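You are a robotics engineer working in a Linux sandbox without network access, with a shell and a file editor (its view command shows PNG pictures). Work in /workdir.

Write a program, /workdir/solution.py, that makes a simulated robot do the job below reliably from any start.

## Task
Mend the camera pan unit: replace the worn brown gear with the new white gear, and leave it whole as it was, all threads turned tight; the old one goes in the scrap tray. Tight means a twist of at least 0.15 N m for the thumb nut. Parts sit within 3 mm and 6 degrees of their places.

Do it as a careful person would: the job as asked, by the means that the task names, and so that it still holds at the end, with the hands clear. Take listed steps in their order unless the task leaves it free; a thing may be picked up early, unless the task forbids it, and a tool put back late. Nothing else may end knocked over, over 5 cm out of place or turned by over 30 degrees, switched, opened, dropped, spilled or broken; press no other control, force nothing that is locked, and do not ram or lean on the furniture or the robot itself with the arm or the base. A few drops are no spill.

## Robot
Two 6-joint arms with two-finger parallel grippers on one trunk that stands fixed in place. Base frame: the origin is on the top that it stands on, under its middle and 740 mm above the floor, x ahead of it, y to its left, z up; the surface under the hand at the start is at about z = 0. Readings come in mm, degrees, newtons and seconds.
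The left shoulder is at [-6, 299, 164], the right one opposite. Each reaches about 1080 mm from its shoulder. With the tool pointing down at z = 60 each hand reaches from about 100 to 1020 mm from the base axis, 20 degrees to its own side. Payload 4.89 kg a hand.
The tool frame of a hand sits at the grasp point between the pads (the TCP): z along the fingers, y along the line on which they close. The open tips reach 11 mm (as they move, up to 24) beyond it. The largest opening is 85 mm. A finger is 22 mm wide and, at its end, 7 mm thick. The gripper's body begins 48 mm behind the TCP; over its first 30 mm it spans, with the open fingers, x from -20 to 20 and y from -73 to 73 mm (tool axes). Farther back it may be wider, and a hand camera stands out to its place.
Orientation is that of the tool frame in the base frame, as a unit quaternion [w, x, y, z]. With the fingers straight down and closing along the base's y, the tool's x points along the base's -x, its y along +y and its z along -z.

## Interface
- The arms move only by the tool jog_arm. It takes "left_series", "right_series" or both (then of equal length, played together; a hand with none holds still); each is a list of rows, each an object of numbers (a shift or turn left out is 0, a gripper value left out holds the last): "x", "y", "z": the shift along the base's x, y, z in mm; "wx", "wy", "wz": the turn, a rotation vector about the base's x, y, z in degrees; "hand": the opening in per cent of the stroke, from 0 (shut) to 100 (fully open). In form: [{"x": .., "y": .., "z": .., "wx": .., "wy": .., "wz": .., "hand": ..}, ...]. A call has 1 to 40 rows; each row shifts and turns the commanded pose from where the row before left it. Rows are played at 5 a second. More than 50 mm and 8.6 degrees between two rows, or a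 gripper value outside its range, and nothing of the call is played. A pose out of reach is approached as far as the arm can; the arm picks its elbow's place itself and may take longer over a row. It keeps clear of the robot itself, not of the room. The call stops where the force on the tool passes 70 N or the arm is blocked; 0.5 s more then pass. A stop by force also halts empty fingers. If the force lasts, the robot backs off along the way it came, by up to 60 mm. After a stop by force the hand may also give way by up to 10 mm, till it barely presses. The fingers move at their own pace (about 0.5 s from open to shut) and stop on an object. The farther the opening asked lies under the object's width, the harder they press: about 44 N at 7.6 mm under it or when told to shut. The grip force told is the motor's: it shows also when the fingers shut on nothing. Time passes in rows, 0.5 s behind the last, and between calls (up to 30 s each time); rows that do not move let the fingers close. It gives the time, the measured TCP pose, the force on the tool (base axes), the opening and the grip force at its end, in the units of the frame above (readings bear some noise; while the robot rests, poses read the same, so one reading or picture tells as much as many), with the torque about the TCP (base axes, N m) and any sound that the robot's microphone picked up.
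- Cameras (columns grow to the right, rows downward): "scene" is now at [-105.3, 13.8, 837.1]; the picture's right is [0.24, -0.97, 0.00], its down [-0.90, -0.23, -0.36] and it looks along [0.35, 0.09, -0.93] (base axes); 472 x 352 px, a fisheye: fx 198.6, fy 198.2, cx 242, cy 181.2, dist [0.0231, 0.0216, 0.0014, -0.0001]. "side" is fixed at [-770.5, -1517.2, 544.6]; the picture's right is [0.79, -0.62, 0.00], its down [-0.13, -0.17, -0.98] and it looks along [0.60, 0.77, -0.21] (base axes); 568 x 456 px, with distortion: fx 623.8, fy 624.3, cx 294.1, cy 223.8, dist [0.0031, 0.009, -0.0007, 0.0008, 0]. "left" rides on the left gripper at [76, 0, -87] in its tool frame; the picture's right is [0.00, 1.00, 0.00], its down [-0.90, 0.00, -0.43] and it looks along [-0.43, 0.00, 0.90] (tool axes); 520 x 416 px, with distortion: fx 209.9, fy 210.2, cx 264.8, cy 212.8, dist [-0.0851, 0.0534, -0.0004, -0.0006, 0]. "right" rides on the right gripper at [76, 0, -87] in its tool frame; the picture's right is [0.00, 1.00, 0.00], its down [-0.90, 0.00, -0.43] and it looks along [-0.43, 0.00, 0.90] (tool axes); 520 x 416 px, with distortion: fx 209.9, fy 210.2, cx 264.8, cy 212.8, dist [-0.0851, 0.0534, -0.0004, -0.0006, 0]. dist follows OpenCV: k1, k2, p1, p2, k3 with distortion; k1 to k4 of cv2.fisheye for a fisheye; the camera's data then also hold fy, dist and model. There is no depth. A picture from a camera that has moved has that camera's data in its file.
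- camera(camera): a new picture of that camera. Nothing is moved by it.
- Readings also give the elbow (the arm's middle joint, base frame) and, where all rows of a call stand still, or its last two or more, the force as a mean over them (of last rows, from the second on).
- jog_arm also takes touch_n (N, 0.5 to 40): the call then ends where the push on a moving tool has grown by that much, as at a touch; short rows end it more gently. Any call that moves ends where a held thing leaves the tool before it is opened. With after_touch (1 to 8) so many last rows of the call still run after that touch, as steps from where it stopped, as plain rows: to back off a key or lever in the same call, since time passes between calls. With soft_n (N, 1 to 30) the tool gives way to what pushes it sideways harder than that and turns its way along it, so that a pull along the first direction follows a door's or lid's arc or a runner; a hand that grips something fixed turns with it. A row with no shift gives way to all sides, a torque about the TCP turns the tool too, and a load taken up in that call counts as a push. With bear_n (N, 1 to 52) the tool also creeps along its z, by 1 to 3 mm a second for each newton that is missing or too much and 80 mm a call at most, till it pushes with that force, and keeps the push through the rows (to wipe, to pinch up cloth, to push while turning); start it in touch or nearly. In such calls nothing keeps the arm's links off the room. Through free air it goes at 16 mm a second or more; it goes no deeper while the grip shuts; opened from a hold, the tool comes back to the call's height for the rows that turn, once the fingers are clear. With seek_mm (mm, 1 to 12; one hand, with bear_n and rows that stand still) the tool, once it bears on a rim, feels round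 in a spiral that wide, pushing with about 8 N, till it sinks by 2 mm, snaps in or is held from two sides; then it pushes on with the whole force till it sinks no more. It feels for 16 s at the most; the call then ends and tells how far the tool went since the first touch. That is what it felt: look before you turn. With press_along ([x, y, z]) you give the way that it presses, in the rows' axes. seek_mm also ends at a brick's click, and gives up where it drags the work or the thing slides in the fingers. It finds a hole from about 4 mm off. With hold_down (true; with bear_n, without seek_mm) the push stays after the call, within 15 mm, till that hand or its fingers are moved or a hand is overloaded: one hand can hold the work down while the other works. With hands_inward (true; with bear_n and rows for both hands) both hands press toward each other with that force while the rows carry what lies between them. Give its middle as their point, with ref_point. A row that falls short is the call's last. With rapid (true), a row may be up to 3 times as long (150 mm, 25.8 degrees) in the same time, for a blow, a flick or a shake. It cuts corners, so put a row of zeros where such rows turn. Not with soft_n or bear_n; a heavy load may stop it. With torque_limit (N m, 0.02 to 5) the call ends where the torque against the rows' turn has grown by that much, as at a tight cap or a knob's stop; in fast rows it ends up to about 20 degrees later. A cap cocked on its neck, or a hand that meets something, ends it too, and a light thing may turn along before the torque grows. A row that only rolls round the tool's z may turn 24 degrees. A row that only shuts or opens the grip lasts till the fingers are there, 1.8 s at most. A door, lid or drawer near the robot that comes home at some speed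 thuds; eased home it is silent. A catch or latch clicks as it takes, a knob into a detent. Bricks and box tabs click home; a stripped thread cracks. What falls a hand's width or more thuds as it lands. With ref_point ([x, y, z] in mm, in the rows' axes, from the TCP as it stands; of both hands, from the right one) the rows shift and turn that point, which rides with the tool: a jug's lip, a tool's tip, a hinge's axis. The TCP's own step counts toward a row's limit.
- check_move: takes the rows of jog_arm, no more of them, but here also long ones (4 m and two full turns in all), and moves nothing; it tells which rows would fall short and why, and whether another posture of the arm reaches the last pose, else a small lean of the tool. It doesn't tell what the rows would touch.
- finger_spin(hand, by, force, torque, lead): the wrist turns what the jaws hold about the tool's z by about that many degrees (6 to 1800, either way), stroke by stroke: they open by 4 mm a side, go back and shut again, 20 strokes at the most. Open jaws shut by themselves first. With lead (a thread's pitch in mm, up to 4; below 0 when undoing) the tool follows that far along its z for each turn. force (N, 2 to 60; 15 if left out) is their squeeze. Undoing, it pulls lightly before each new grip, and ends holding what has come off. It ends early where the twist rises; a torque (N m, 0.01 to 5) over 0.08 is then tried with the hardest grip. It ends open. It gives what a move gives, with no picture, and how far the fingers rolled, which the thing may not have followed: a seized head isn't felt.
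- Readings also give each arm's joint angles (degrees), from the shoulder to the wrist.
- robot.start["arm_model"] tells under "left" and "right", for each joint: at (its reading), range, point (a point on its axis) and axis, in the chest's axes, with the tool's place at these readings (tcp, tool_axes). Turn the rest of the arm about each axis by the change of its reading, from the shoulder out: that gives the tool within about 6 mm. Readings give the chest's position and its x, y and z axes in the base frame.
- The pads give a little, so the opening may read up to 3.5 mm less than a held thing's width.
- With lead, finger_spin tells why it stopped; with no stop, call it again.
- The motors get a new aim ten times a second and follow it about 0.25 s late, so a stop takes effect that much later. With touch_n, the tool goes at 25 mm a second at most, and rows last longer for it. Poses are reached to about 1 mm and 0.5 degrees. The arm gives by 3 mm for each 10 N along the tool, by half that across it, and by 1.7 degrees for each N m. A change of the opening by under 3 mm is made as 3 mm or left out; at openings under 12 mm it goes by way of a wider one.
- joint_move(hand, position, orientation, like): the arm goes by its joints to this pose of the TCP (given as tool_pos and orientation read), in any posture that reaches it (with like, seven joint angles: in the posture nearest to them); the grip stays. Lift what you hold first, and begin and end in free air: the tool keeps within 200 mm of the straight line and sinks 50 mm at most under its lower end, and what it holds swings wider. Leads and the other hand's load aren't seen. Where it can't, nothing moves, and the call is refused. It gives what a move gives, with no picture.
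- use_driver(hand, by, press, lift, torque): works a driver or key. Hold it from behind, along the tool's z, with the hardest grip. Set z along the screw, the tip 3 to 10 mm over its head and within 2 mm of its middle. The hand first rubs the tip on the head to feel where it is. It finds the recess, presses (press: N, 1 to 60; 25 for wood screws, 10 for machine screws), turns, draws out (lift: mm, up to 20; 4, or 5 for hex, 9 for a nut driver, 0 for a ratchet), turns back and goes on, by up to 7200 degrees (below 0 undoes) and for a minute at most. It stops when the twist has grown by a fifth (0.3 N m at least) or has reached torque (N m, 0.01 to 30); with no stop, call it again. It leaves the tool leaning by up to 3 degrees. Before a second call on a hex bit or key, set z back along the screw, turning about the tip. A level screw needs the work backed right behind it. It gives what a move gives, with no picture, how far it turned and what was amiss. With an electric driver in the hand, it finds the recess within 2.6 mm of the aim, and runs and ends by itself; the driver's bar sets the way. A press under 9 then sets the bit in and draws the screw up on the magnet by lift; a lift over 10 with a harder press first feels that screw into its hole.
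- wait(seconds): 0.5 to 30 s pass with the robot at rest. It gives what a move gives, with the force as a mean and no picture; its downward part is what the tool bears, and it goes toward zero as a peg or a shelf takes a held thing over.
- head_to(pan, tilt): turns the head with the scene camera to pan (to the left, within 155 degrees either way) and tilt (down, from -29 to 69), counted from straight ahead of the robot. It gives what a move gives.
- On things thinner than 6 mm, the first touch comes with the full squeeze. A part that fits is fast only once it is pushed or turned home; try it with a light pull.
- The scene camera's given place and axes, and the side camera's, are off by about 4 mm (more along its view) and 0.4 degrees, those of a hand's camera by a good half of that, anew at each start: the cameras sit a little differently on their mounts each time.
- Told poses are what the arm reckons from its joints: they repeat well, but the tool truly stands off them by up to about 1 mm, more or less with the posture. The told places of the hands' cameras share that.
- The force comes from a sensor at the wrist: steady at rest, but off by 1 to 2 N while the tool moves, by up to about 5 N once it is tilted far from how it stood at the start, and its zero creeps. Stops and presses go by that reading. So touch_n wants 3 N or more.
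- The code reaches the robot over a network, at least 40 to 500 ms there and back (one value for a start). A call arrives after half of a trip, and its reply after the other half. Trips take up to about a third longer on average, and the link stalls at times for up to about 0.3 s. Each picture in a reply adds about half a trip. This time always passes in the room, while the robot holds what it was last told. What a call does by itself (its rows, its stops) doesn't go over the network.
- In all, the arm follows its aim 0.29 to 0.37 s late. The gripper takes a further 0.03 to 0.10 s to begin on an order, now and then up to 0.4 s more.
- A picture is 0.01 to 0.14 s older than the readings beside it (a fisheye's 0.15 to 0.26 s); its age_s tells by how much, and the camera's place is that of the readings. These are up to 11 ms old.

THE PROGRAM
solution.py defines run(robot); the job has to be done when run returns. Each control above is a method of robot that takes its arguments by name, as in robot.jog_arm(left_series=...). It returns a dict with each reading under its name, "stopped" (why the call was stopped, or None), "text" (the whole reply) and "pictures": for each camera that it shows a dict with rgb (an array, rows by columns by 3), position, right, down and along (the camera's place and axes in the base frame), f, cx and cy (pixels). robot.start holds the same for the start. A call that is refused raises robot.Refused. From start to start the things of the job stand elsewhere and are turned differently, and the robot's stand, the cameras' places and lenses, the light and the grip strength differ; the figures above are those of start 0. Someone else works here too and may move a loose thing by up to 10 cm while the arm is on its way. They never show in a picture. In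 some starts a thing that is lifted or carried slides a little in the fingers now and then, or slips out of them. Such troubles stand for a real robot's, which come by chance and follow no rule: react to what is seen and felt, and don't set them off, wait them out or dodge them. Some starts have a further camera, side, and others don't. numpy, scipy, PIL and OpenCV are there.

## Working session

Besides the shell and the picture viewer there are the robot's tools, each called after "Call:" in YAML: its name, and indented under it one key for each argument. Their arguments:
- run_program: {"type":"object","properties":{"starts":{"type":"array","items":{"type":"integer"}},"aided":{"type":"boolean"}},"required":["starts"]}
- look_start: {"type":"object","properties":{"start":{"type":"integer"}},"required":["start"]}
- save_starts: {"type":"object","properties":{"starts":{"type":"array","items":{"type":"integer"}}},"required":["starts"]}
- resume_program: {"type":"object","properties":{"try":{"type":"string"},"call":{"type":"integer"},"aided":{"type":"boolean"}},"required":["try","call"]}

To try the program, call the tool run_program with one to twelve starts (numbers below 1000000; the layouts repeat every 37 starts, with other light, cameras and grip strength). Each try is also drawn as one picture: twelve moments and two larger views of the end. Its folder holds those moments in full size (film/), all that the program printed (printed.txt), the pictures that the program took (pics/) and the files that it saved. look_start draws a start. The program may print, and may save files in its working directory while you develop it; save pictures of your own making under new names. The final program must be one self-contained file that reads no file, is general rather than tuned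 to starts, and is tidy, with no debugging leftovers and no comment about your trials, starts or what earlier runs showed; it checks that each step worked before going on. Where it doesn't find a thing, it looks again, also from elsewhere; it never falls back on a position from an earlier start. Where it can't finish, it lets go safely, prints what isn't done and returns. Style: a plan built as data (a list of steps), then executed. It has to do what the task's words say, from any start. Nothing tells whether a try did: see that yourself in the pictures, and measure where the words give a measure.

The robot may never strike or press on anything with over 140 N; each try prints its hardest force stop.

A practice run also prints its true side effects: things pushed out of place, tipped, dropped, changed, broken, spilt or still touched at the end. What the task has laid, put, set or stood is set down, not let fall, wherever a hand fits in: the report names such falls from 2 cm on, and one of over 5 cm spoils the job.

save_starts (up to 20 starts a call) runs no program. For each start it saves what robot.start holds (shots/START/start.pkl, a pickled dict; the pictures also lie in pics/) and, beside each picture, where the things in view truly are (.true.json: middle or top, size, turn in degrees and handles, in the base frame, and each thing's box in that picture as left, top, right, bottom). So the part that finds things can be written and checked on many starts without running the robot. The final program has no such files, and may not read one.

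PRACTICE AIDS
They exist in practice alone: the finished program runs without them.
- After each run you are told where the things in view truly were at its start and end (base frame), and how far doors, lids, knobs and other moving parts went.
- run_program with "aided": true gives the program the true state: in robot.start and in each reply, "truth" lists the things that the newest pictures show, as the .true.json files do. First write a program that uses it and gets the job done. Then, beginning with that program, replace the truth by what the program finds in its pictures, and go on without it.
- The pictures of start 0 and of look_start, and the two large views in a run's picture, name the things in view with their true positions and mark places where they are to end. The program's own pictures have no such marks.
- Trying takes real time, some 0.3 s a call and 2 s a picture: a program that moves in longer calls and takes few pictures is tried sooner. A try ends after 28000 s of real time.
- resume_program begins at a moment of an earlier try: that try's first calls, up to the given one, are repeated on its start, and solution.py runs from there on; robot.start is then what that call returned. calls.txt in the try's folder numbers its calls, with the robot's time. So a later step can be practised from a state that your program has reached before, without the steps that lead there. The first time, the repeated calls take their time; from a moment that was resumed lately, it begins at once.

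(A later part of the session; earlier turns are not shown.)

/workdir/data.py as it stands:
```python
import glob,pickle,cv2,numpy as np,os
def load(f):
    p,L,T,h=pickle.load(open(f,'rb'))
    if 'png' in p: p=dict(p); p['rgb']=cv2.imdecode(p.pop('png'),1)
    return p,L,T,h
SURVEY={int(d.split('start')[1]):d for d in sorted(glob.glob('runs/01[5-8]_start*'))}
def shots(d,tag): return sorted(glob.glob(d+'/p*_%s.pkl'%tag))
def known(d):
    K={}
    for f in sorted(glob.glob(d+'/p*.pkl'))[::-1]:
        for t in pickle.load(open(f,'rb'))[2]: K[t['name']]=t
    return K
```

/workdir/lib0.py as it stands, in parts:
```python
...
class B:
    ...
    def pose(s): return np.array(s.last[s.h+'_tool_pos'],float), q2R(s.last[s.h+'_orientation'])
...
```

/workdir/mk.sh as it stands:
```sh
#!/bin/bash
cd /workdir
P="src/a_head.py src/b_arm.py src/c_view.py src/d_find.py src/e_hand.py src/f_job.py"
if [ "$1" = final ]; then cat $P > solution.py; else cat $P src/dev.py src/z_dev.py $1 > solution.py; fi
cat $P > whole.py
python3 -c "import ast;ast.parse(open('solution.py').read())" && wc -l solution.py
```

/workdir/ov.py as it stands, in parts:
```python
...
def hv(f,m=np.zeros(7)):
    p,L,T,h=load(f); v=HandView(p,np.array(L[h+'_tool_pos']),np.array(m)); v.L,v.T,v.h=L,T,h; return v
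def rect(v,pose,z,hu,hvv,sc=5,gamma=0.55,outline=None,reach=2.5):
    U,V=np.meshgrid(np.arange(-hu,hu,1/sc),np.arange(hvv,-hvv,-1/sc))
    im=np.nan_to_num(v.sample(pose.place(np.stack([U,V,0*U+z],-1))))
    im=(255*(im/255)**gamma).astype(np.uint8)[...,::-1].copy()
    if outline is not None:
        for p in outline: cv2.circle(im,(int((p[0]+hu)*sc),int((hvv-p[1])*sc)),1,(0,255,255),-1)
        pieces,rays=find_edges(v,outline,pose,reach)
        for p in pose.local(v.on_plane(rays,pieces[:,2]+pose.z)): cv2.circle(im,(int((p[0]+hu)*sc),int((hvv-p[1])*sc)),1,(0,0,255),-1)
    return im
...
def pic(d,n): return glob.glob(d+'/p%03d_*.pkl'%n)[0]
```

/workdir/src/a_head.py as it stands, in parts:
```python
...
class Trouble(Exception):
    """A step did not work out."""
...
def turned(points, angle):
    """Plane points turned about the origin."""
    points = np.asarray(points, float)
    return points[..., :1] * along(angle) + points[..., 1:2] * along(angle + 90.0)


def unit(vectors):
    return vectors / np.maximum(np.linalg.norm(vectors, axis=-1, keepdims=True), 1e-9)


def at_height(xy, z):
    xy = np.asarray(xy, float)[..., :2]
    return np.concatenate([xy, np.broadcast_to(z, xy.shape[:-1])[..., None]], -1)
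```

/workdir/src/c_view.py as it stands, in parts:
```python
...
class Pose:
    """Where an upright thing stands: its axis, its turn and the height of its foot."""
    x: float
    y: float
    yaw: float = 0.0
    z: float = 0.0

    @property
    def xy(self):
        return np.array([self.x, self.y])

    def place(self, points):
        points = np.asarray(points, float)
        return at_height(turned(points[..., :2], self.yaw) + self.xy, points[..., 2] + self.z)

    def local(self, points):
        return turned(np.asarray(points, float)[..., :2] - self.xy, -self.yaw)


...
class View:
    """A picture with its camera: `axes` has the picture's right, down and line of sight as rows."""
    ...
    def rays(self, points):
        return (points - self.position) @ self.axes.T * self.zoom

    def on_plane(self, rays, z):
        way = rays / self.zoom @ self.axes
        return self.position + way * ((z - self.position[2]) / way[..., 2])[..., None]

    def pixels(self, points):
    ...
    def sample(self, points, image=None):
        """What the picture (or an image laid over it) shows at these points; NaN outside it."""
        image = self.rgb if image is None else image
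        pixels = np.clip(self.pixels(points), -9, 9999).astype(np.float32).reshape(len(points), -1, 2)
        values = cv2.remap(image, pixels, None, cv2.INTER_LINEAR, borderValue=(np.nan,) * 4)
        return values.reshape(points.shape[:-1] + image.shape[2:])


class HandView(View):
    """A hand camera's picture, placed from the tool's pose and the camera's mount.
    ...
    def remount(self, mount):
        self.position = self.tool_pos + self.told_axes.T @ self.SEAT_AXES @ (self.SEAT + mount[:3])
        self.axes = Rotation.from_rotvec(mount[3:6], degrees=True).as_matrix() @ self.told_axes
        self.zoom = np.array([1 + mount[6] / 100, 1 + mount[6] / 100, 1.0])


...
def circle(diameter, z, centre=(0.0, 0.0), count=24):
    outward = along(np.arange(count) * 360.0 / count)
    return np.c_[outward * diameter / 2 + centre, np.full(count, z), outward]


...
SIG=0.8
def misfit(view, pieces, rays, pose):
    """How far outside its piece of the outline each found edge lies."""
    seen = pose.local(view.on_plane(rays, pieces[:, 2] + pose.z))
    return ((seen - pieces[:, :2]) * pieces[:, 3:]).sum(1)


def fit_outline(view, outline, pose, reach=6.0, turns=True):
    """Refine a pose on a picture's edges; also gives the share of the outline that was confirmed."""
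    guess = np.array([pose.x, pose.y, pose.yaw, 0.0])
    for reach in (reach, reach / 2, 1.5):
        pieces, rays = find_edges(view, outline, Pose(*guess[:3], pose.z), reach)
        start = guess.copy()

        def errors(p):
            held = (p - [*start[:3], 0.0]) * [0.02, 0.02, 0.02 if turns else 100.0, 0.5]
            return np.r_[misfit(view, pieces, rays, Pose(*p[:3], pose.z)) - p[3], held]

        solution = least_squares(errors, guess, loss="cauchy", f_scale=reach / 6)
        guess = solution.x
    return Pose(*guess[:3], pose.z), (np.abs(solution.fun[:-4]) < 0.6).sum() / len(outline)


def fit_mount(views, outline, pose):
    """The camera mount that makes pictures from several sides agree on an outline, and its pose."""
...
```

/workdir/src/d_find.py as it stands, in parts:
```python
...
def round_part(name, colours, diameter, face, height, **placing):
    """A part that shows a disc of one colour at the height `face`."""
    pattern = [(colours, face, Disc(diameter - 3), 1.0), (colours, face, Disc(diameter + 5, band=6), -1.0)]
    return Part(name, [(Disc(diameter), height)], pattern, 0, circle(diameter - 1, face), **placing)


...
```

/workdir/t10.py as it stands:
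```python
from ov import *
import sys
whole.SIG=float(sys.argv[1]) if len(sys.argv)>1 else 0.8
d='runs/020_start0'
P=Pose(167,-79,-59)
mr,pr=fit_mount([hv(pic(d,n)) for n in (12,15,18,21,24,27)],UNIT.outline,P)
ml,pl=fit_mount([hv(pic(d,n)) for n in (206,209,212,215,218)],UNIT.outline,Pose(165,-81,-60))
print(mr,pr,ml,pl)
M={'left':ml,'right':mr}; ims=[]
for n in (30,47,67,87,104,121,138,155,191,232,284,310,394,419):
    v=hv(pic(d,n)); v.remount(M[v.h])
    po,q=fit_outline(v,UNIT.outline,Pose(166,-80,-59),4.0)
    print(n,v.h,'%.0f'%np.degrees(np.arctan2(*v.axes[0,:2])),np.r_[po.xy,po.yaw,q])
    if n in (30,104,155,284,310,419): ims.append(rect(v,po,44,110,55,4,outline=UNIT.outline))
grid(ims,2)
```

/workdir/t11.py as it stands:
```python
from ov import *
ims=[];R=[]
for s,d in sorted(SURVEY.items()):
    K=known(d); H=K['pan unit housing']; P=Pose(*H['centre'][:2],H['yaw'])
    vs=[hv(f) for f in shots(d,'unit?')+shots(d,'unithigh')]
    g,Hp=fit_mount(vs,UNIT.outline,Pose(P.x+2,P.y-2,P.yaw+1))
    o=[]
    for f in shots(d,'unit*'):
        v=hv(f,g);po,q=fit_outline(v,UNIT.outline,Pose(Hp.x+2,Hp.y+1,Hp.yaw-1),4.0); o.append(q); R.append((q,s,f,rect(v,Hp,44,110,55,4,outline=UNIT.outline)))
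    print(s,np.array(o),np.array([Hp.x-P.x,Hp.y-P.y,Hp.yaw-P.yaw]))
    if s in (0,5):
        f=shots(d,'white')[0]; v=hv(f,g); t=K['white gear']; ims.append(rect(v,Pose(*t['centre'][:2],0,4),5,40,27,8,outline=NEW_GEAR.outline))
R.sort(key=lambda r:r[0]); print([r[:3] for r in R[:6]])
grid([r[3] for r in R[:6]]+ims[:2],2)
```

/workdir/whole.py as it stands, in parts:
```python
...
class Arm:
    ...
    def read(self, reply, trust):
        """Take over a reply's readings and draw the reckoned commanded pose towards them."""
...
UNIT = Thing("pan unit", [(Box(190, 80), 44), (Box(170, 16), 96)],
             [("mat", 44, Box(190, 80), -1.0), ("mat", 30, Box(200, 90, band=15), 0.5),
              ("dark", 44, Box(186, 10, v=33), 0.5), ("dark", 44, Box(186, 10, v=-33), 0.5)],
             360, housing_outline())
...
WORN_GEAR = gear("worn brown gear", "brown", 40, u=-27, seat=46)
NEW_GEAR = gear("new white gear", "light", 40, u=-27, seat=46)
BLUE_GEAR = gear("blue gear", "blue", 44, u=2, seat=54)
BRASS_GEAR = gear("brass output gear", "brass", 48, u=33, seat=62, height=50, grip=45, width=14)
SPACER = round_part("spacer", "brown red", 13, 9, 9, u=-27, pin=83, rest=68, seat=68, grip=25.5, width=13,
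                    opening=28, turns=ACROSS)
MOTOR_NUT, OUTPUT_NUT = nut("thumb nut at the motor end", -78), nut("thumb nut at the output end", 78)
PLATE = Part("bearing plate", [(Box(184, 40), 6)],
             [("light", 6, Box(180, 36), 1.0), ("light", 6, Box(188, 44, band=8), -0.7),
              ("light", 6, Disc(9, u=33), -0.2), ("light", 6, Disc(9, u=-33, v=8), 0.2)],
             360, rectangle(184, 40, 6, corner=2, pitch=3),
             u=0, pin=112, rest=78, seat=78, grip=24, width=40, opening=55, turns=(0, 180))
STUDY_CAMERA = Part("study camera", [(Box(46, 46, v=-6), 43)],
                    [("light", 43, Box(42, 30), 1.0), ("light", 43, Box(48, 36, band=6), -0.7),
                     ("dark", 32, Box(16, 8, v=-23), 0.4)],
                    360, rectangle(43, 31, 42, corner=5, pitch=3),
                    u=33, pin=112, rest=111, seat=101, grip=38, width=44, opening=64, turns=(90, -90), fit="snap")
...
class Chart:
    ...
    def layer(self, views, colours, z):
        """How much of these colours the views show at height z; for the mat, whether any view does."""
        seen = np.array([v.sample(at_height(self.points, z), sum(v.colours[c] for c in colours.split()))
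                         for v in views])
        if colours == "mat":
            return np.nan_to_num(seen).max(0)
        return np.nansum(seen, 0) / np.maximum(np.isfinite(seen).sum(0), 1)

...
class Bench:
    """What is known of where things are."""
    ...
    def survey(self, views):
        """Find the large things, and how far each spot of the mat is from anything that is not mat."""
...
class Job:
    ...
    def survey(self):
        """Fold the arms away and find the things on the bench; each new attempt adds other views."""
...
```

View /workdir/v/a.png

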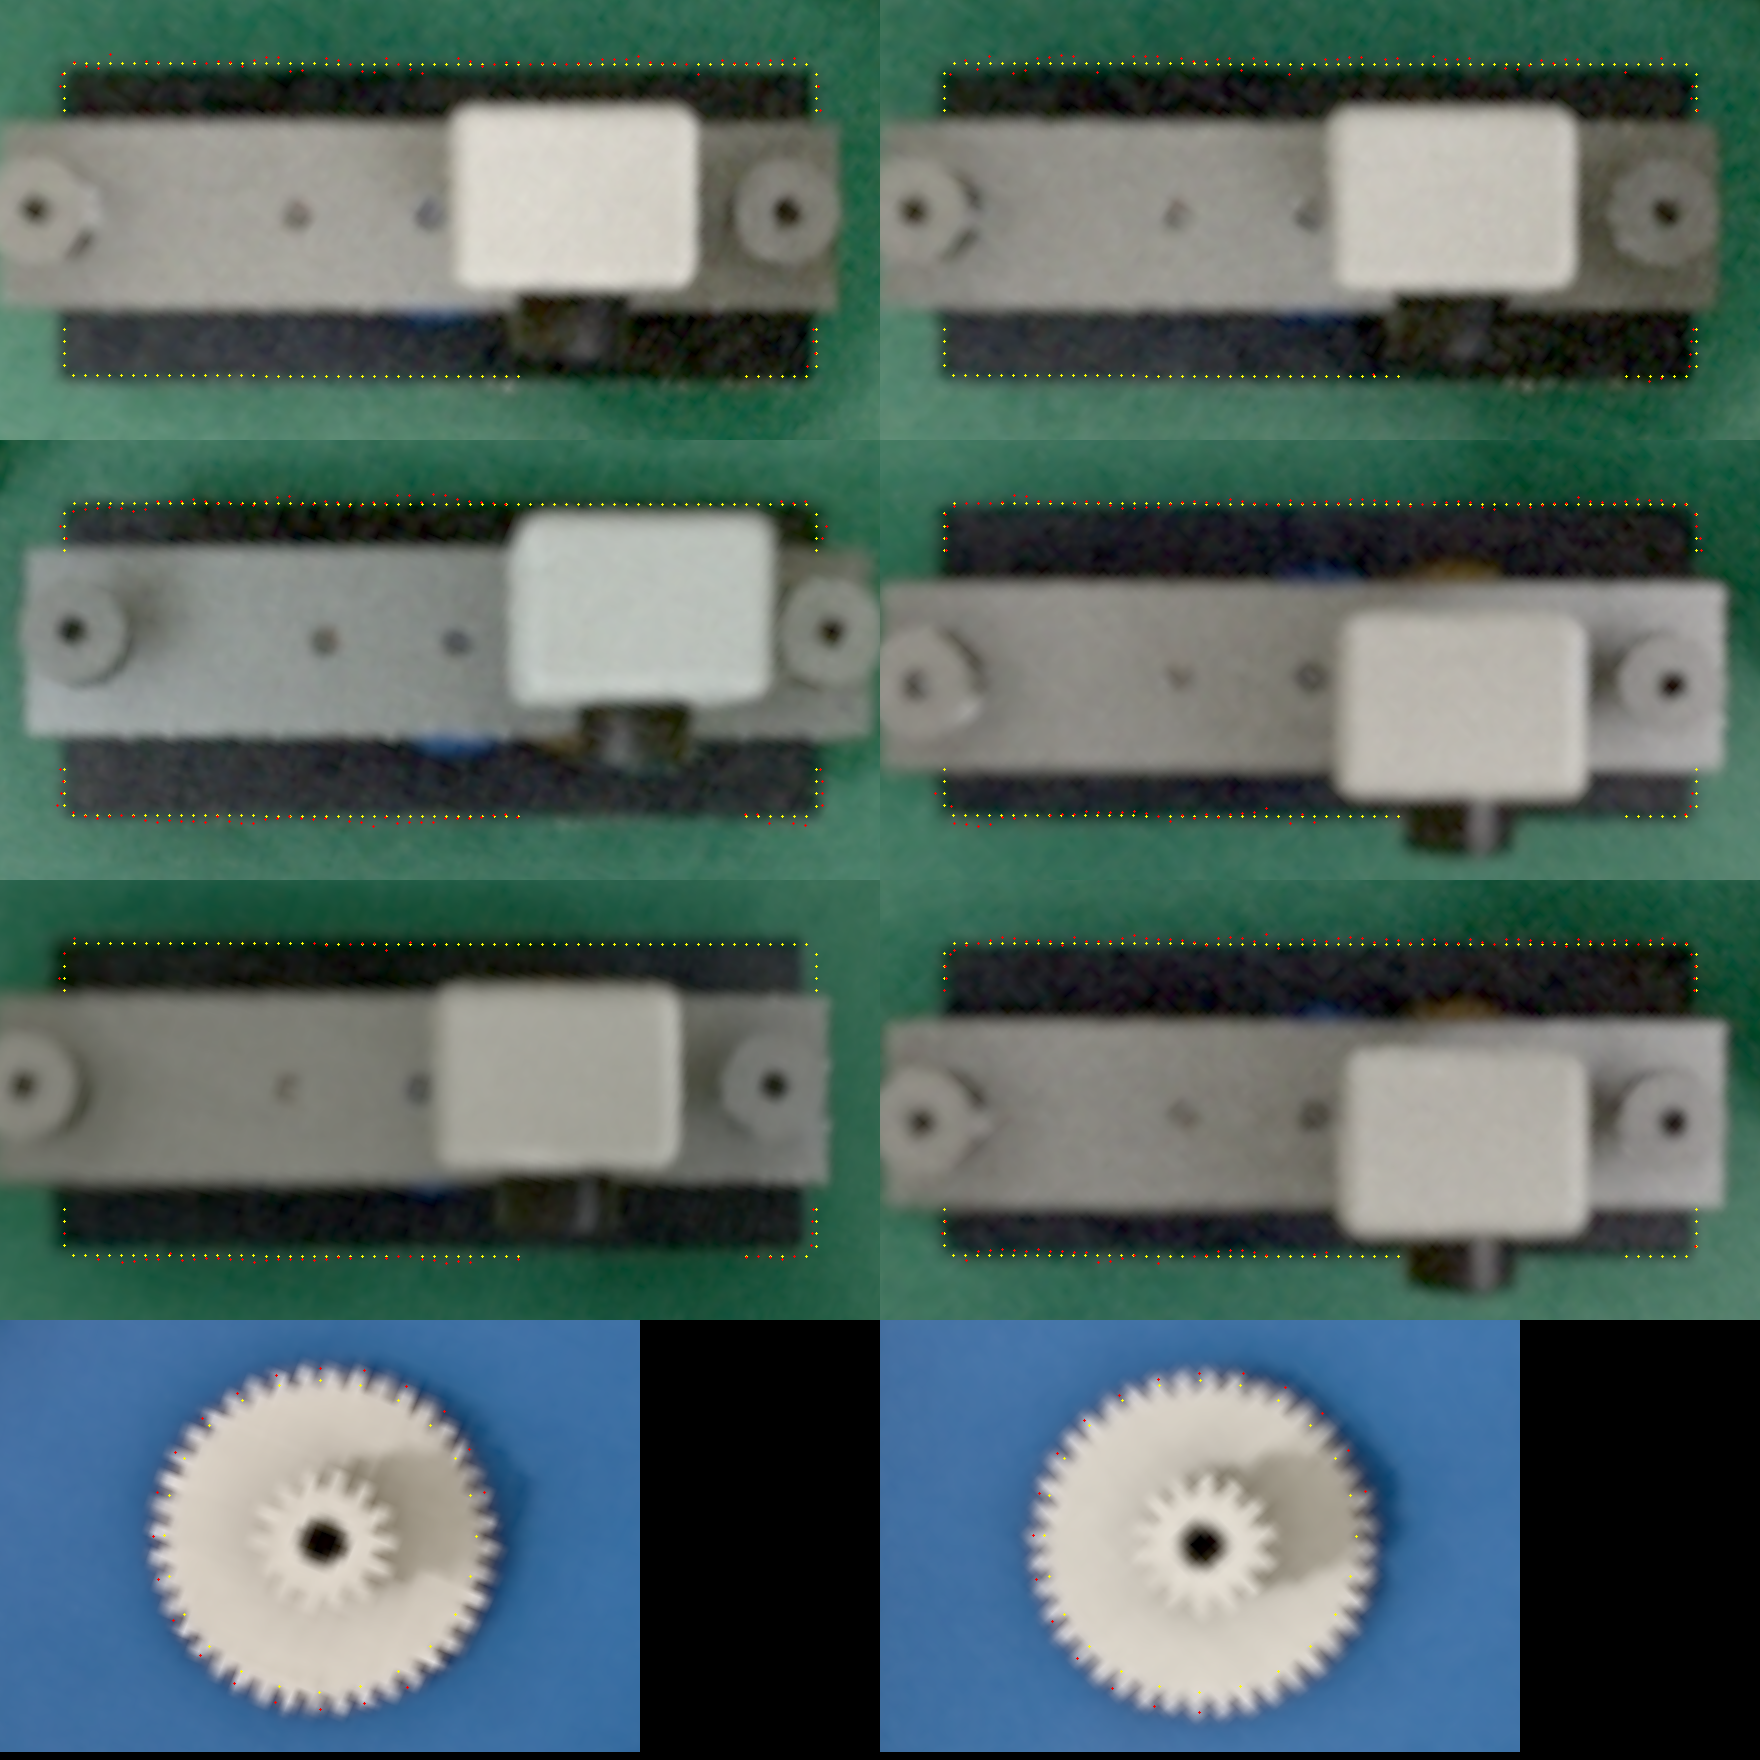

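```bash
cd /workdir && cat > t9.py <<'E'
from ov import *
import time,sys
MODE=sys.argv[1]; SIG=float(sys.argv[2])
def find_edges(view, outline, pose, reach, smear=3.0):
    step = 0.2
    outline = outline.copy()
    outline[((pose.local(view.position) - outline[:, :2]) * outline[:, 3:]).sum(1) > 0, 2] = 0.0
    points, outward = pose.place(outline[:, :3]), at_height(turned(outline[:, 3:], pose.yaw), 0.0)
    pixel=(view.position[2]-points[:,2].mean())/view.lens['f']
    margin=int(3.5*pixel/step)
    offsets = step*np.arange(-int(reach/step)-margin, int(reach/step)+margin+1)
    sideways = np.cross([0.0, 0.0, 1.0], outward)
    grid = (points[:, None, None] + offsets[:, None, None] * outward[:, None, None]
            + np.linspace(-smear, smear, 7)[:, None] * sideways[:, None, None])
    profile = np.nan_to_num(view.sample(grid).mean(2))
    own, ground = (np.median(unit(profile[:, half]), axis=(0, 1)) for half in (offsets < 0, offsets > 0))
    hue = profile @ unit(ground - own * (own @ ground) / (own @ own))
    if MODE=='hue': level=hue
    elif MODE=='luma': level=profile@np.array([.3,.59,.11])
    elif MODE=='green': level=profile[...,1]
    elif MODE=='mix': level=profile@np.array([.3,.59,.11])*0.5+hue
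    elif MODE=='ratio': level=hue/(profile.mean(2)+10)*50
    slope = ndimage.gaussian_filter1d(level, SIG*pixel / step, axis=1, order=1) / step
    rows, peak = np.arange(len(level)), margin + slope[:, margin:-margin].argmax(1)
    before, top, after = (slope[rows, peak + i] for i in (-1, 0, 1))
    inside, outside = hue[rows, peak - margin], hue[rows, peak + margin]
    found = profile.any(2).all(1) & (top > np.maximum(before, after)) & (outside > 2 + 1.5 * np.maximum(inside,0))
    shift = offsets[peak] + step * 0.5 * (before - after) / np.minimum(before - 2 * top + after, -1e-6)
    return outline[found], view.rays(points + shift[:, None] * outward)[found]
whole.find_edges=find_edges
E=[];S=[];G=[];W=[]
for s,d in sorted(SURVEY.items()):
    K=known(d); H=K['pan unit housing']; P=Pose(*H['centre'][:2],H['yaw'])
    vs=[hv(f) for f in shots(d,'unit?')+shots(d,'unithigh')]
    g,Hp=fit_mount(vs,UNIT.outline,Pose(P.x+2,P.y-2,P.yaw+1))
    e=[]
    for f in shots(d,'unit?'):
        po,q=fit_outline(hv(f,g),UNIT.outline,Pose(Hp.x+2,Hp.y+1,Hp.yaw-1),4.0); e.append([*Hp.local(po.xy),po.yaw-Hp.yaw,q])
    e=np.array(e)
    S.append(np.r_[np.sqrt((e[:,:3]**2).mean(0)),e[:,3].min()]); E.append([Hp.x-P.x,Hp.y-P.y,Hp.yaw-P.yaw]); G.append(g)
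E=np.array(E);o=[MODE,SIG,'err mean',E.mean(0),'std',E.std(0),'max',np.abs(E).max(0),'scatter',np.mean(S,0),np.max(S,0)[:3],np.min(S,0)[3],'\n  mount',np.mean(G,0),np.std(G,0),'yaw',E[[16,30,32],2]]
d='runs/020_start0'
mr,pr=fit_mount([hv(pic(d,n)) for n in (12,15,18,21,24,27)],UNIT.outline,Pose(167,-79,-59))
r=np.array([(lambda po,q:[*po.xy,po.yaw,q])(*fit_outline(hv(pic(d,n),mr),UNIT.outline,Pose(166,-80,-59),4.0)) for n in (87,104,121,138,155,191,310,419)])
print(*o,'020',r.std(0),r[:,3].min())
E
(python3 t9.py hue 1.0; python3 t9.py luma 0.8; python3 t9.py ratio 1.0) & (python3 t9.py mix 1.0; python3 t9.py hue 1.5; python3 t9.py green 1.0); wait
```

```text
mix 1.0 err mean [0.15 0.03 0.15] std [0.48 0.51 0.41] max [1.48 1.86 1.18] scatter [0.14 0.05 0.05 0.93] [0.35 0.17 0.08] 0.8114754098360656 
  mount [-0.29 -0.46 -1.57  0.20 -0.17  0.03 -0.51] [1.77 1.48 2.43 0.15 0.16 0.24 0.30] yaw [1.18 0.63 1.00] 020 [0.24 0.18 0.03 0.10] 0.5983606557377049
hue 1.0 err mean [ 0.11 -0.04  0.08] std [0.47 0.48 0.42] max [1.45 1.62 1.13] scatter [0.19 0.05 0.05 0.93] [0.69 0.15 0.16] 0.680327868852459 
  mount [-0.09 -0.31 -2.15  0.21 -0.12 -0.01 -0.34] [1.89 1.50 2.52 0.15 0.19 0.20 0.34] yaw [1.13 0.55 1.11] 020 [0.15 0.13 0.04 0.05] 0.8360655737704918
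hue 1.5 err mean [ 0.12 -0.01  0.09] std [0.47 0.48 0.40] max [1.48 1.67 1.19] scatter [0.17 0.05 0.05 0.94] [0.34 0.16 0.11] 0.860655737704918 
  mount [-0.14 -0.34 -2.32  0.20 -0.13 -0.01 -0.33] [1.85 1.48 2.66 0.15 0.17 0.21 0.36] yaw [0.94 0.60 1.19] 020 [0.14 0.13 0.04 0.05] 0.8360655737704918
luma 0.8 err mean [0.09 0.02 0.15] std [0.45 0.52 0.42] max [1.45 1.75 1.07] scatter [0.23 0.13 0.06 0.85] [1.14 0.86 0.10] 0.6721311475409836 
  mount [-0.36 -0.52 -0.75  0.19 -0.19  0.02 -0.57] [1.81 1.45 2.50 0.16 0.14 0.22 0.48] yaw [1.07 0.67 0.94] 020 [0.59 0.31 0.29 0.07] 0.5573770491803278
green 1.0 err mean [0.12 0.04 0.16] std [0.45 0.55 0.41] max [1.49 2.10 1.17] scatter [0.19 0.06 0.06 0.90] [2.07 0.28 0.10] 0.7704918032786885 
  mount [-0.33 -0.52 -1.07  0.20 -0.19  0.03 -0.55] [1.81 1.46 2.37 0.15 0.15 0.25 0.37] yaw [1.17 0.63 0.93] 020 [0.48 0.46 0.26 0.09] 0.5081967213114754
ratio 1.0 err mean [ 0.00 -0.82  0.03] std [0.89 0.94 0.38] max [2.40 2.93 1.00] scatter [0.74 0.10 0.09 0.72] [2.00 0.51 0.23] 0.05737704918032787 
  mount [ 0.40 -0.27  3.00  0.68 -0.09 -0.07 -1.79] [2.75 1.64 3.32 0.36 0.28 0.28 1.50] yaw [ 0.68 -0.15  0.80] 020 [0.17 0.13 0.07 0.05] 0.7377049180327869
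```

```bash
cd /workdir && python3 - <<'E'
s=open('src/c_view.py').read()
a=s.index('def find_edges'); b=s.index('def misfit')
new='''def find_edges(view, outline, pose, reach, step=0.2):
    """Where the thing's hue gives way to that of the ground: the pieces that have such an edge, and its rays.

    Only hue counts, so sheen and shadows are no edges. Where the camera sees a wall, its foot is taken.
    """
    outline = outline.copy()
    outline[((pose.local(view.position) - outline[:, :2]) * outline[:, 3:]).sum(1) > 0, 2] = 0.0
    points, outward = pose.place(outline[:, :3]), at_height(turned(outline[:, 3:], pose.yaw), 0.0)
    pixel = (view.position[2] - points[:, 2].mean()) / view.lens["f"]
    margin = int(3.5 * pixel / step)
    offsets = step * np.arange(-int(reach / step) - margin, int(reach / step) + margin + 1)
    sideways = np.cross([0.0, 0.0, 1.0], outward)
    grid = (points[:, None, None] + offsets[:, None, None] * outward[:, None, None]
            + np.linspace(-2.5, 2.5, 7)[:, None] * sideways[:, None, None])
    profile = np.nan_to_num(view.sample(grid).mean(2))
    own, ground = (np.median(unit(profile[:, half]), axis=(0, 1)) for half in (offsets < 0, offsets > 0))
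    level = profile @ unit(ground - unit(own) * (unit(own) @ ground))
    slope = ndimage.gaussian_filter1d(level, 1.4 * pixel / step, axis=1, order=1)
    rows, peak = np.arange(len(level)), margin + slope[:, margin:-margin].argmax(1)
    before, top, after = (slope[rows, peak + i] for i in (-1, 0, 1))
    inside, outside = level[rows, peak - margin], level[rows, peak + margin]
    found = profile.any(2).all(1) & (top > np.maximum(before, after)) & (outside > 2 + 1.5 * np.maximum(inside, 0))
    shift = offsets[peak] + step * 0.5 * (before - after) / np.minimum(before - 2 * top + after, -1e-9)
    return outline[found], view.rays(points + shift[:, None] * outward)[found]


'''
s=s[:a]+new+s[b:]
s=s.replace("    return Pose(*guess[:3], pose.z), (np.abs","    globals()['GROW']=guess[3]\n    return Pose(*guess[:3], pose.z), (np.abs").replace("for reach in (reach, reach / 2, 1.5):","for reach in (reach, 2.5, 2.0):")
open('src/c_view.py','w').write(s)
E
./mk.sh; cat > t12.py <<'E'
from ov import *
d='runs/020_start0'
mr,pr=fit_mount([hv(pic(d,n)) for n in (12,15,18,21,24,27)],UNIT.outline,Pose(167,-79,-59))
ml,pl=fit_mount([hv(pic(d,n)) for n in (206,209,212,215,218)],UNIT.outline,Pose(165,-81,-60))
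M={'left':ml,'right':mr}; ims=[]
N={'white gear':NEW_GEAR,'worn brown gear':WORN_GEAR,'blue gear':BLUE_GEAR,'brass output gear':BRASS_GEAR,'orange spacer':SPACER,'bearing plate':PLATE,'thumb nut':MOTOR_NUT,'study camera':STUDY_CAMERA}
R={}
for f in sorted(glob.glob(d+'/p*.pkl'))[3:]:
    v=hv(f); v.remount(M[v.h])
    for t in v.T:
        if t['name'] in N and t['foot_top_z'][0]<5:
            th=N[t['name']]; P=Pose(*t['centre'][:2],t['yaw'],t['foot_top_z'][0])
            if th is STUDY_CAMERA: P=Pose(*P.place([0,6,0])[:2],P.yaw,P.z)
            off=np.linalg.norm(v.position[:2]-P.xy)
            if off<70 and v.position[2]<290:
                po,q=fit_outline(v,th.outline,Pose(P.x+1.5,P.y-1.5,P.yaw,P.z),4.0,bool(th.period))
                R.setdefault(t['name'],[]).append((off,f[-30:],v.position[2],np.r_[po.xy-P.xy,po.yaw-P.yaw,q,whole.GROW],rect(v,po,th.outline[0,2],40,30,6,outline=th.outline)))
for k,r in R.items():
    r.sort(key=lambda x:x[0])
    for x in r[:4]: print(k,'off %.0f z %.0f'%(x[0],x[2]),x[3])
    ims.append(r[0][4])
grid(ims,4)
E
python3 t12.py
```

```text
1179 solution.py
thumb nut off 58 z 228 [-0.02  0.91 -0.00  0.54  0.87]
thumb nut off 58 z 214 [-0.67  0.39 -0.00  0.54  0.25]
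thumb nut off 61 z 226 [-0.05  0.36 -0.00  0.54  0.57]
thumb nut off 61 z 226 [-0.01  0.58  0.00  0.54  0.47]
bearing plate off 4 z 226 [-0.04  0.00  0.10  1.00  0.97]
bearing plate off 67 z 198 [ 1.24  1.90  0.23  0.63 -0.14]
worn brown gear off 2 z 226 [ 0.68 -0.66 -0.00  0.79  0.42]
white gear off 2 z 226 [ 0.44 -0.13  0.00  0.75  1.65]
white gear off 4 z 229 [-0.36 -0.20 -0.00  0.58  1.94]
orange spacer off 2 z 226 [ 1.03 -0.59 -0.00  0.83  1.62]
orange spacer off 2 z 226 [ 0.95 -0.27  0.00  0.88  1.46]
orange spacer off 3 z 226 [ 1.09 -0.28  0.00  1.00  1.41]
orange spacer off 3 z 228 [ 0.57  0.32 -0.00  1.00  1.63]
blue gear off 3 z 229 [0.44 0.20 0.00 0.71 1.66]
blue gear off 3 z 226 [0.51 0.46 0.00 0.62 1.62]
blue gear off 7 z 226 [ 0.86  0.68 -0.00  0.83  1.58]
brass output gear off 3 z 226 [ 0.57  0.50 -0.00  0.67  1.48]
study camera off 57 z 226 [ 0.09 -1.29 -0.37  0.83 -0.02]
study camera off 59 z 226 [ 0.59 -1.17 -0.57  0.69 -0.25]
study camera off 59 z 226 [ 0.76 -1.29 -0.30  0.69 -0.29]
study camera off 59 z 226 [ 0.88 -1.38 -0.54  0.69 -0.26]
```

View /workdir/v/a.png

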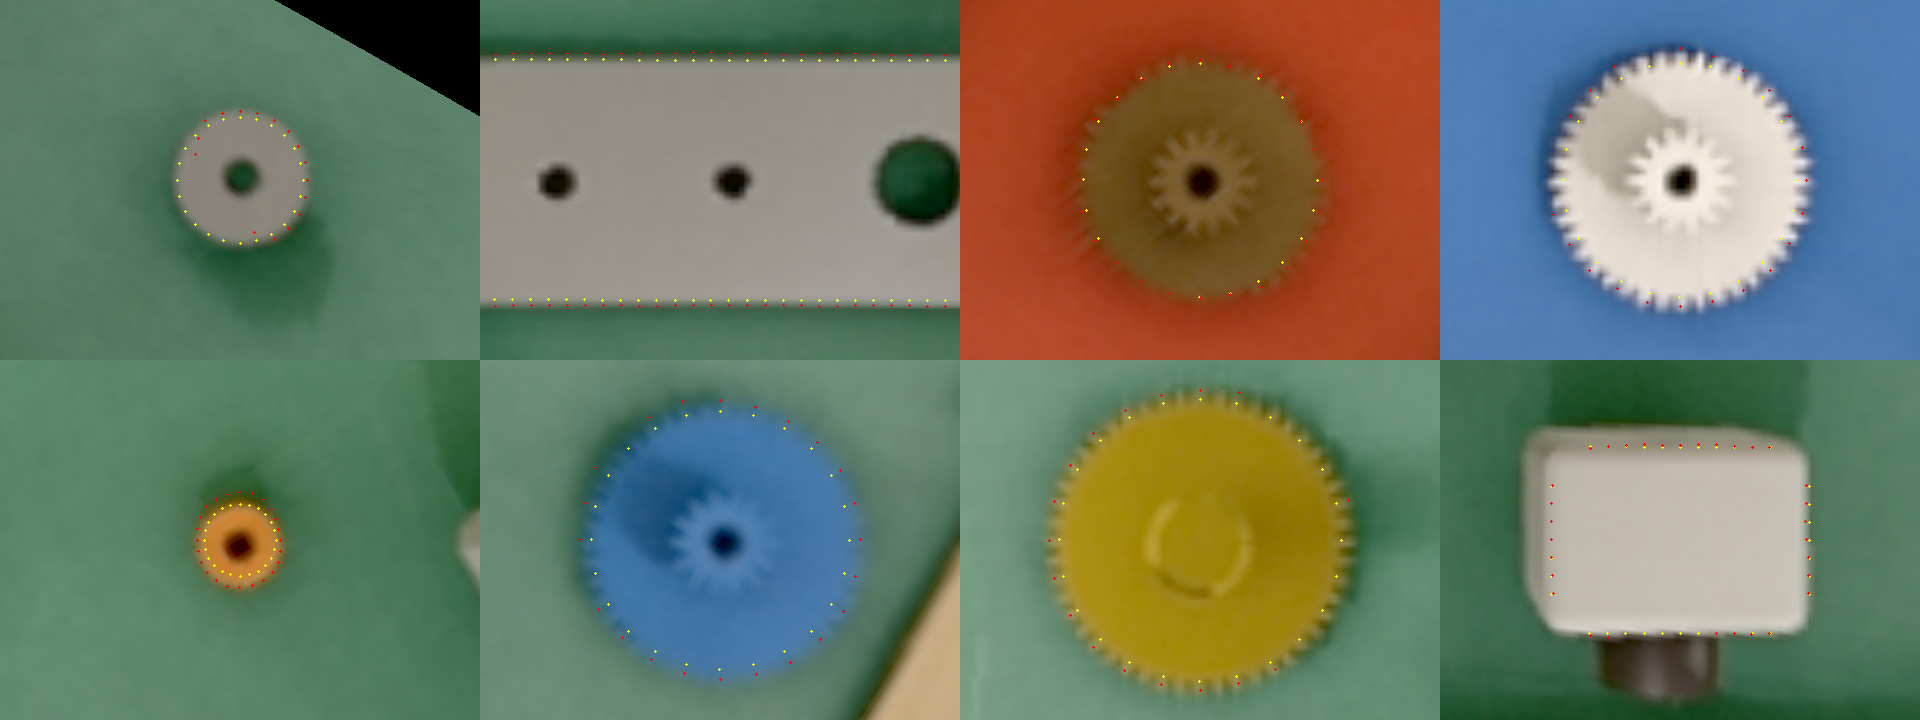

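```bash
cd /workdir && python3 - <<'E'
s=open('src/c_view.py').read()
a=s.index('def find_edges')
new='''def find_edges(view, thing, pose, reach, step=0.2):
    """Where a thing's hue gives way to that of the ground: the pieces that have such an edge, and its rays.

    Only hue counts, so that neither the sheen on a dark thing nor the shadow beside a bright one is
    an edge. Where the camera sees a wall, its foot is taken.
    """
    outline = thing.outline.copy()
    outline[((pose.local(view.position) - outline[:, :2]) * outline[:, 3:]).sum(1) > 0, 2] = 0.0
    points, outward = pose.place(outline[:, :3]), at_height(turned(outline[:, 3:], pose.yaw), 0.0)
    pixel = (view.position[2] - points[:, 2].mean()) / view.lens["f"]
    margin = int(3.5 * pixel / step)
    offsets = step * np.arange(-int(reach / step) - margin, int(reach / step) + margin + 1)
    if not thing.dark:
        offsets = -offsets
    sideways = np.cross([0.0, 0.0, 1.0], outward)
    grid = (points[:, None, None] + offsets[:, None, None] * outward[:, None, None]
            + np.linspace(-2.5, 2.5, 7)[:, None] * sideways[:, None, None])
    profile = np.nan_to_num(view.sample(grid).mean(2))
    dim, bright = (unit(np.median(unit(half), axis=(0, 1))) for half in np.array_split(profile, 2, axis=1))
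    level = profile @ unit(bright - dim * (dim @ bright))
    slope = ndimage.gaussian_filter1d(level, 1.4 * pixel / step, axis=1, order=1)
    rows, peak = np.arange(len(level)), margin + slope[:, margin:-margin].argmax(1)
    before, top, after = (slope[rows, peak + i] for i in (-1, 0, 1))
    low, high = level[rows, peak - margin], level[rows, peak + margin]
    found = profile.any(2).all(1) & (top > np.maximum(before, after)) & (high > 2 + 1.5 * np.maximum(low, 0))
    shift = offsets[peak] + (offsets[1] - offsets[0]) * 0.5 * (before - after) / np.minimum(before - 2 * top + after, -1e-9)
    return outline[found], view.rays(points + shift[:, None] * outward)[found]


def misfit(view, pieces, rays, pose):
    """How far outside its piece of the outline each found edge lies."""
    seen = pose.local(view.on_plane(rays, pieces[:, 2] + pose.z))
    return ((seen - pieces[:, :2]) * pieces[:, 3:]).sum(1)


def fit_outline(view, thing, pose, reach=4.0):
    """Refine a pose on a picture's edges; also gives the share of the outline that was confirmed."""
    guess = np.array([pose.x, pose.y, pose.yaw, 0.0])
    for reach in (reach, 2.5, 2.0):
        pieces, rays = find_edges(view, thing, Pose(*guess[:3], pose.z), reach)
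        start = guess.copy()

        def errors(p):
            held = (p - [*start[:3], 0.0]) * [0.02, 0.02, 0.02 if thing.period else 100.0, 0.5]
            return np.r_[misfit(view, pieces, rays, Pose(*p[:3], pose.z)) - p[3], held]

        solution = least_squares(errors, guess, loss="cauchy", f_scale=reach / 6)
        guess = solution.x
    globals()['GROW']=guess[3]
    return Pose(*guess[:3], pose.z), (np.abs(solution.fun[:-4]) < 0.7).sum() / len(thing.outline)


def fit_mount(views, thing, pose):
    """The camera mount that makes pictures from several sides agree on a thing's outline, and its pose."""
    poses = [fit_outline(view, thing, pose, 6.0)[0] for view in views]
    guess = np.r_[np.zeros(7), pose.x, pose.y, pose.yaw, 0.0]
    for reach in (2.5, 2.0):
        edges = [find_edges(view, thing, seen, reach) for view, seen in zip(views, poses)]

        def errors(p):
            for view in views:
                view.remount(p[:7])
            misfits = [misfit(view, *found, Pose(*p[7:10])) - p[10] for view, found in zip(views, edges)]
            return np.concatenate([0.5 * p[:7] / HandView.MOUNT_SPREAD, [0.3 * p[10]], *misfits])

        for loss in ("soft_l1", "cauchy"):
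            guess = least_squares(errors, guess, loss=loss, f_scale=0.3).x
        typical_error = np.median(np.abs(errors(guess)))
        poses = [Pose(*guess[7:10])] * len(views)
    if typical_error > 0.5:
        raise Trouble("the pictures of the unit do not agree with each other")
    return guess[:7], poses[0]
'''
s=s[:a]+new
open('src/c_view.py','w').write(s)
s=open('src/d_find.py').read()
s=s.replace('''    @property
    def height(self):
        return max(top for _, top in self.blocks)
''','''    @property
    def height(self):
        return max(top for _, top in self.blocks)

    @property
    def dark(self):
        return self is UNIT
''').replace("circle(diameter - 1, face)","circle(diameter + 1, face)")
open('src/d_find.py','w').write(s)
E
./mk.sh
sed -i 's/UNIT.outline/UNIT/g; s/fit_outline(v,th.outline,\(.*\),4.0,bool(th.period))/fit_outline(v,th,\1)/; s/outline=th.outline/outline=th/' t12.py t10.py t11.py
sed -i 's/for p in outline:/for p in outline.outline:/' ov.py; python3 t12.py
```

```text
1186 solution.py
thumb nut off 57 z 228 [-0.01  0.94 -0.00  0.54 -0.45]
thumb nut off 58 z 214 [-0.61  0.16 -0.00  0.54 -0.63]
thumb nut off 61 z 226 [-0.16  0.38 -0.00  0.54 -0.56]
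thumb nut off 61 z 226 [-0.09  0.67 -0.00  0.54 -0.69]
bearing plate off 4 z 226 [-0.04  0.42  0.28  0.92  0.34]
bearing plate off 67 z 198 [ 1.23  1.93  0.14  0.63 -0.50]
worn brown gear off 2 z 226 [ 0.54 -0.76 -0.00  0.96 -0.77]
white gear off 2 z 226 [ 0.29 -0.09  0.00  1.00  0.02]
white gear off 4 z 229 [-0.63 -0.29 -0.00  1.00  0.18]
orange spacer off 2 z 226 [ 0.16 -0.41 -0.00  1.00 -0.34]
orange spacer off 2 z 226 [ 0.24 -0.27  0.00  1.00 -0.38]
orange spacer off 3 z 226 [ 0.36 -0.22  0.00  1.00 -0.38]
orange spacer off 3 z 228 [-0.35  0.28 -0.00  1.00 -0.23]
blue gear off 3 z 228 [-0.23  0.33  0.00  1.00 -0.02]
blue gear off 3 z 226 [-0.33 -0.04  0.00  1.00 -0.19]
blue gear off 7 z 226 [ 0.25  0.26  0.00  1.00 -0.16]
brass output gear off 3 z 226 [ 0.49  0.21 -0.00  1.00 -0.15]
study camera off 57 z 227 [-0.04 -1.37 -0.02  1.00 -0.26]
study camera off 59 z 226 [ 0.03 -1.58  0.02  1.00 -0.23]
study camera off 59 z 226 [ 0.13 -1.20 -0.10  0.86 -0.22]
study camera off 59 z 226 [ 0.34 -1.78 -0.18  1.00 -0.19]
```

View /workdir/v/a.png

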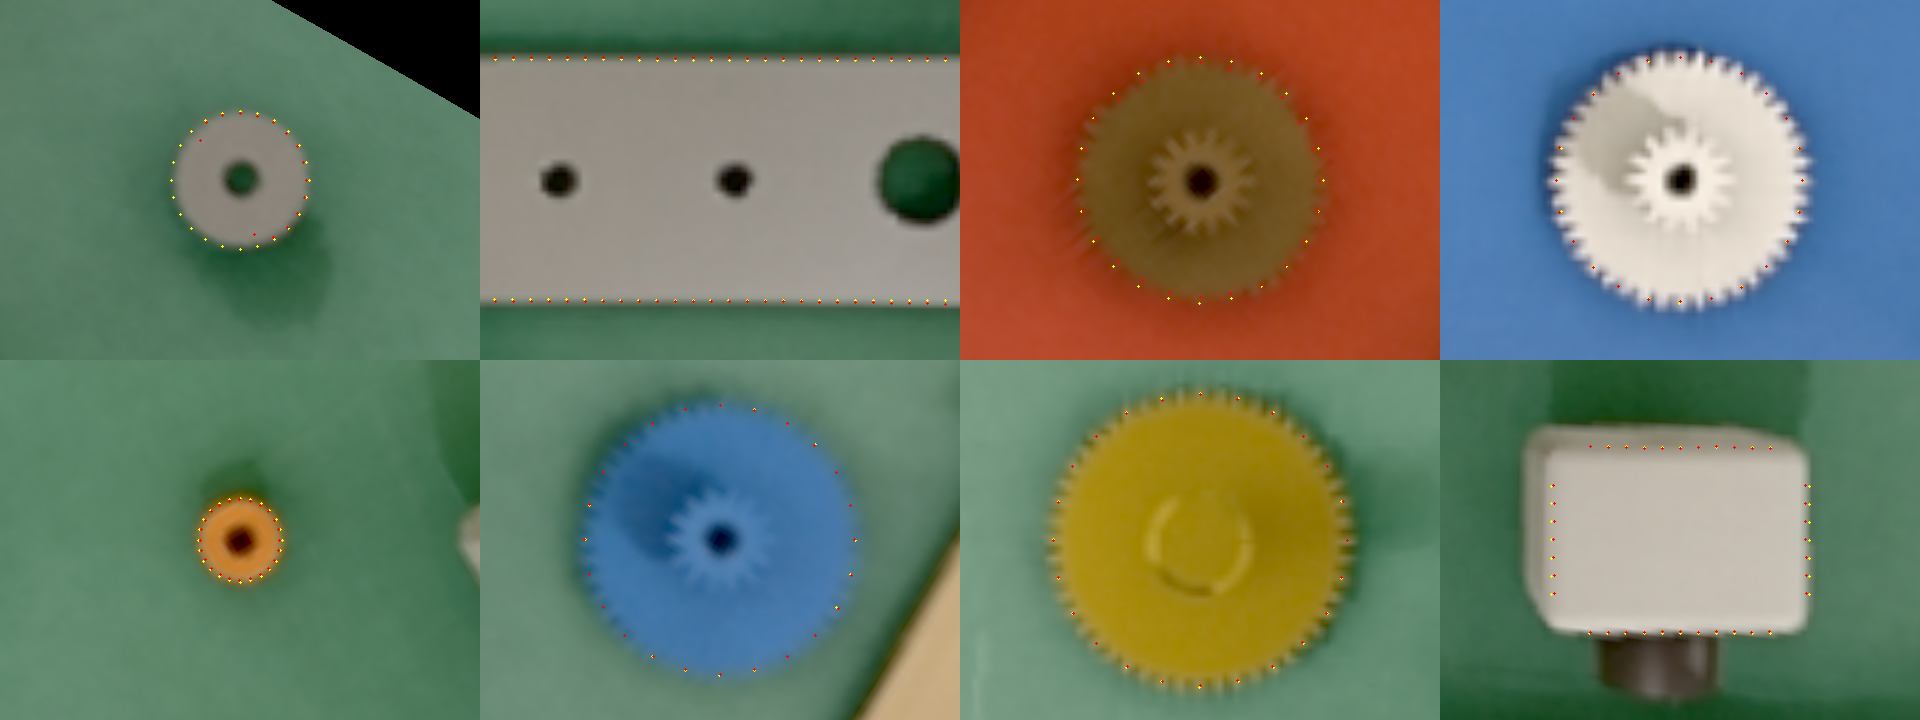

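```bash
cd /workdir && cat > t13.py <<'E'
from ov import *
import sys
ims=[]
for s in map(int,sys.argv[1:]):
    d=SURVEY[s];K=known(d)
    vs=[View(load(shots(d,t)[0])[0]) for t in['scene','idleL','idleR']]
    b=Bench(); b.survey(vs); p=b.poses[UNIT]; print(s,p,K['pan unit housing'])
    for v in vs:
        im=v.rgb.astype(np.uint8)[...,::-1].copy()
        for pose,c in ((p,(0,0,255)),(Pose(*K['pan unit housing']['centre'][:2],K['pan unit housing']['yaw']),(0,255,255))):
            q=v.pixels(pose.place([[95,40,44],[-95,40,44],[-95,-40,44],[95,-40,44]]))
            cv2.polylines(im,[q.astype(np.int32)],True,c)
        ims.append(cv2.resize(im,None,fx=1.25,fy=1.25))
    for c,z in (('mat',30),('dark',44),('light',84)):
        ims.append(cv2.cvtColor(cv2.resize((b.chart.layer(vs,c,z)[::-1,::-1]*255).astype(np.uint8),None,fx=2,fy=2),cv2.COLOR_GRAY2BGR))
grid(ims,3)
E
python3 t13.py 5
```

```text
5 Pose(x=np.float64(-105.0), y=np.float64(-545.0), yaw=np.int64(84), z=0.0) {'name': 'pan unit housing', 'centre': [176.0, -38.0, 48.0], 'size': [190.0, 80.0, 96.0], 'yaw': -24.0, 'tilt': 0, 'foot_top_z': [0.0, 96.0]}
```

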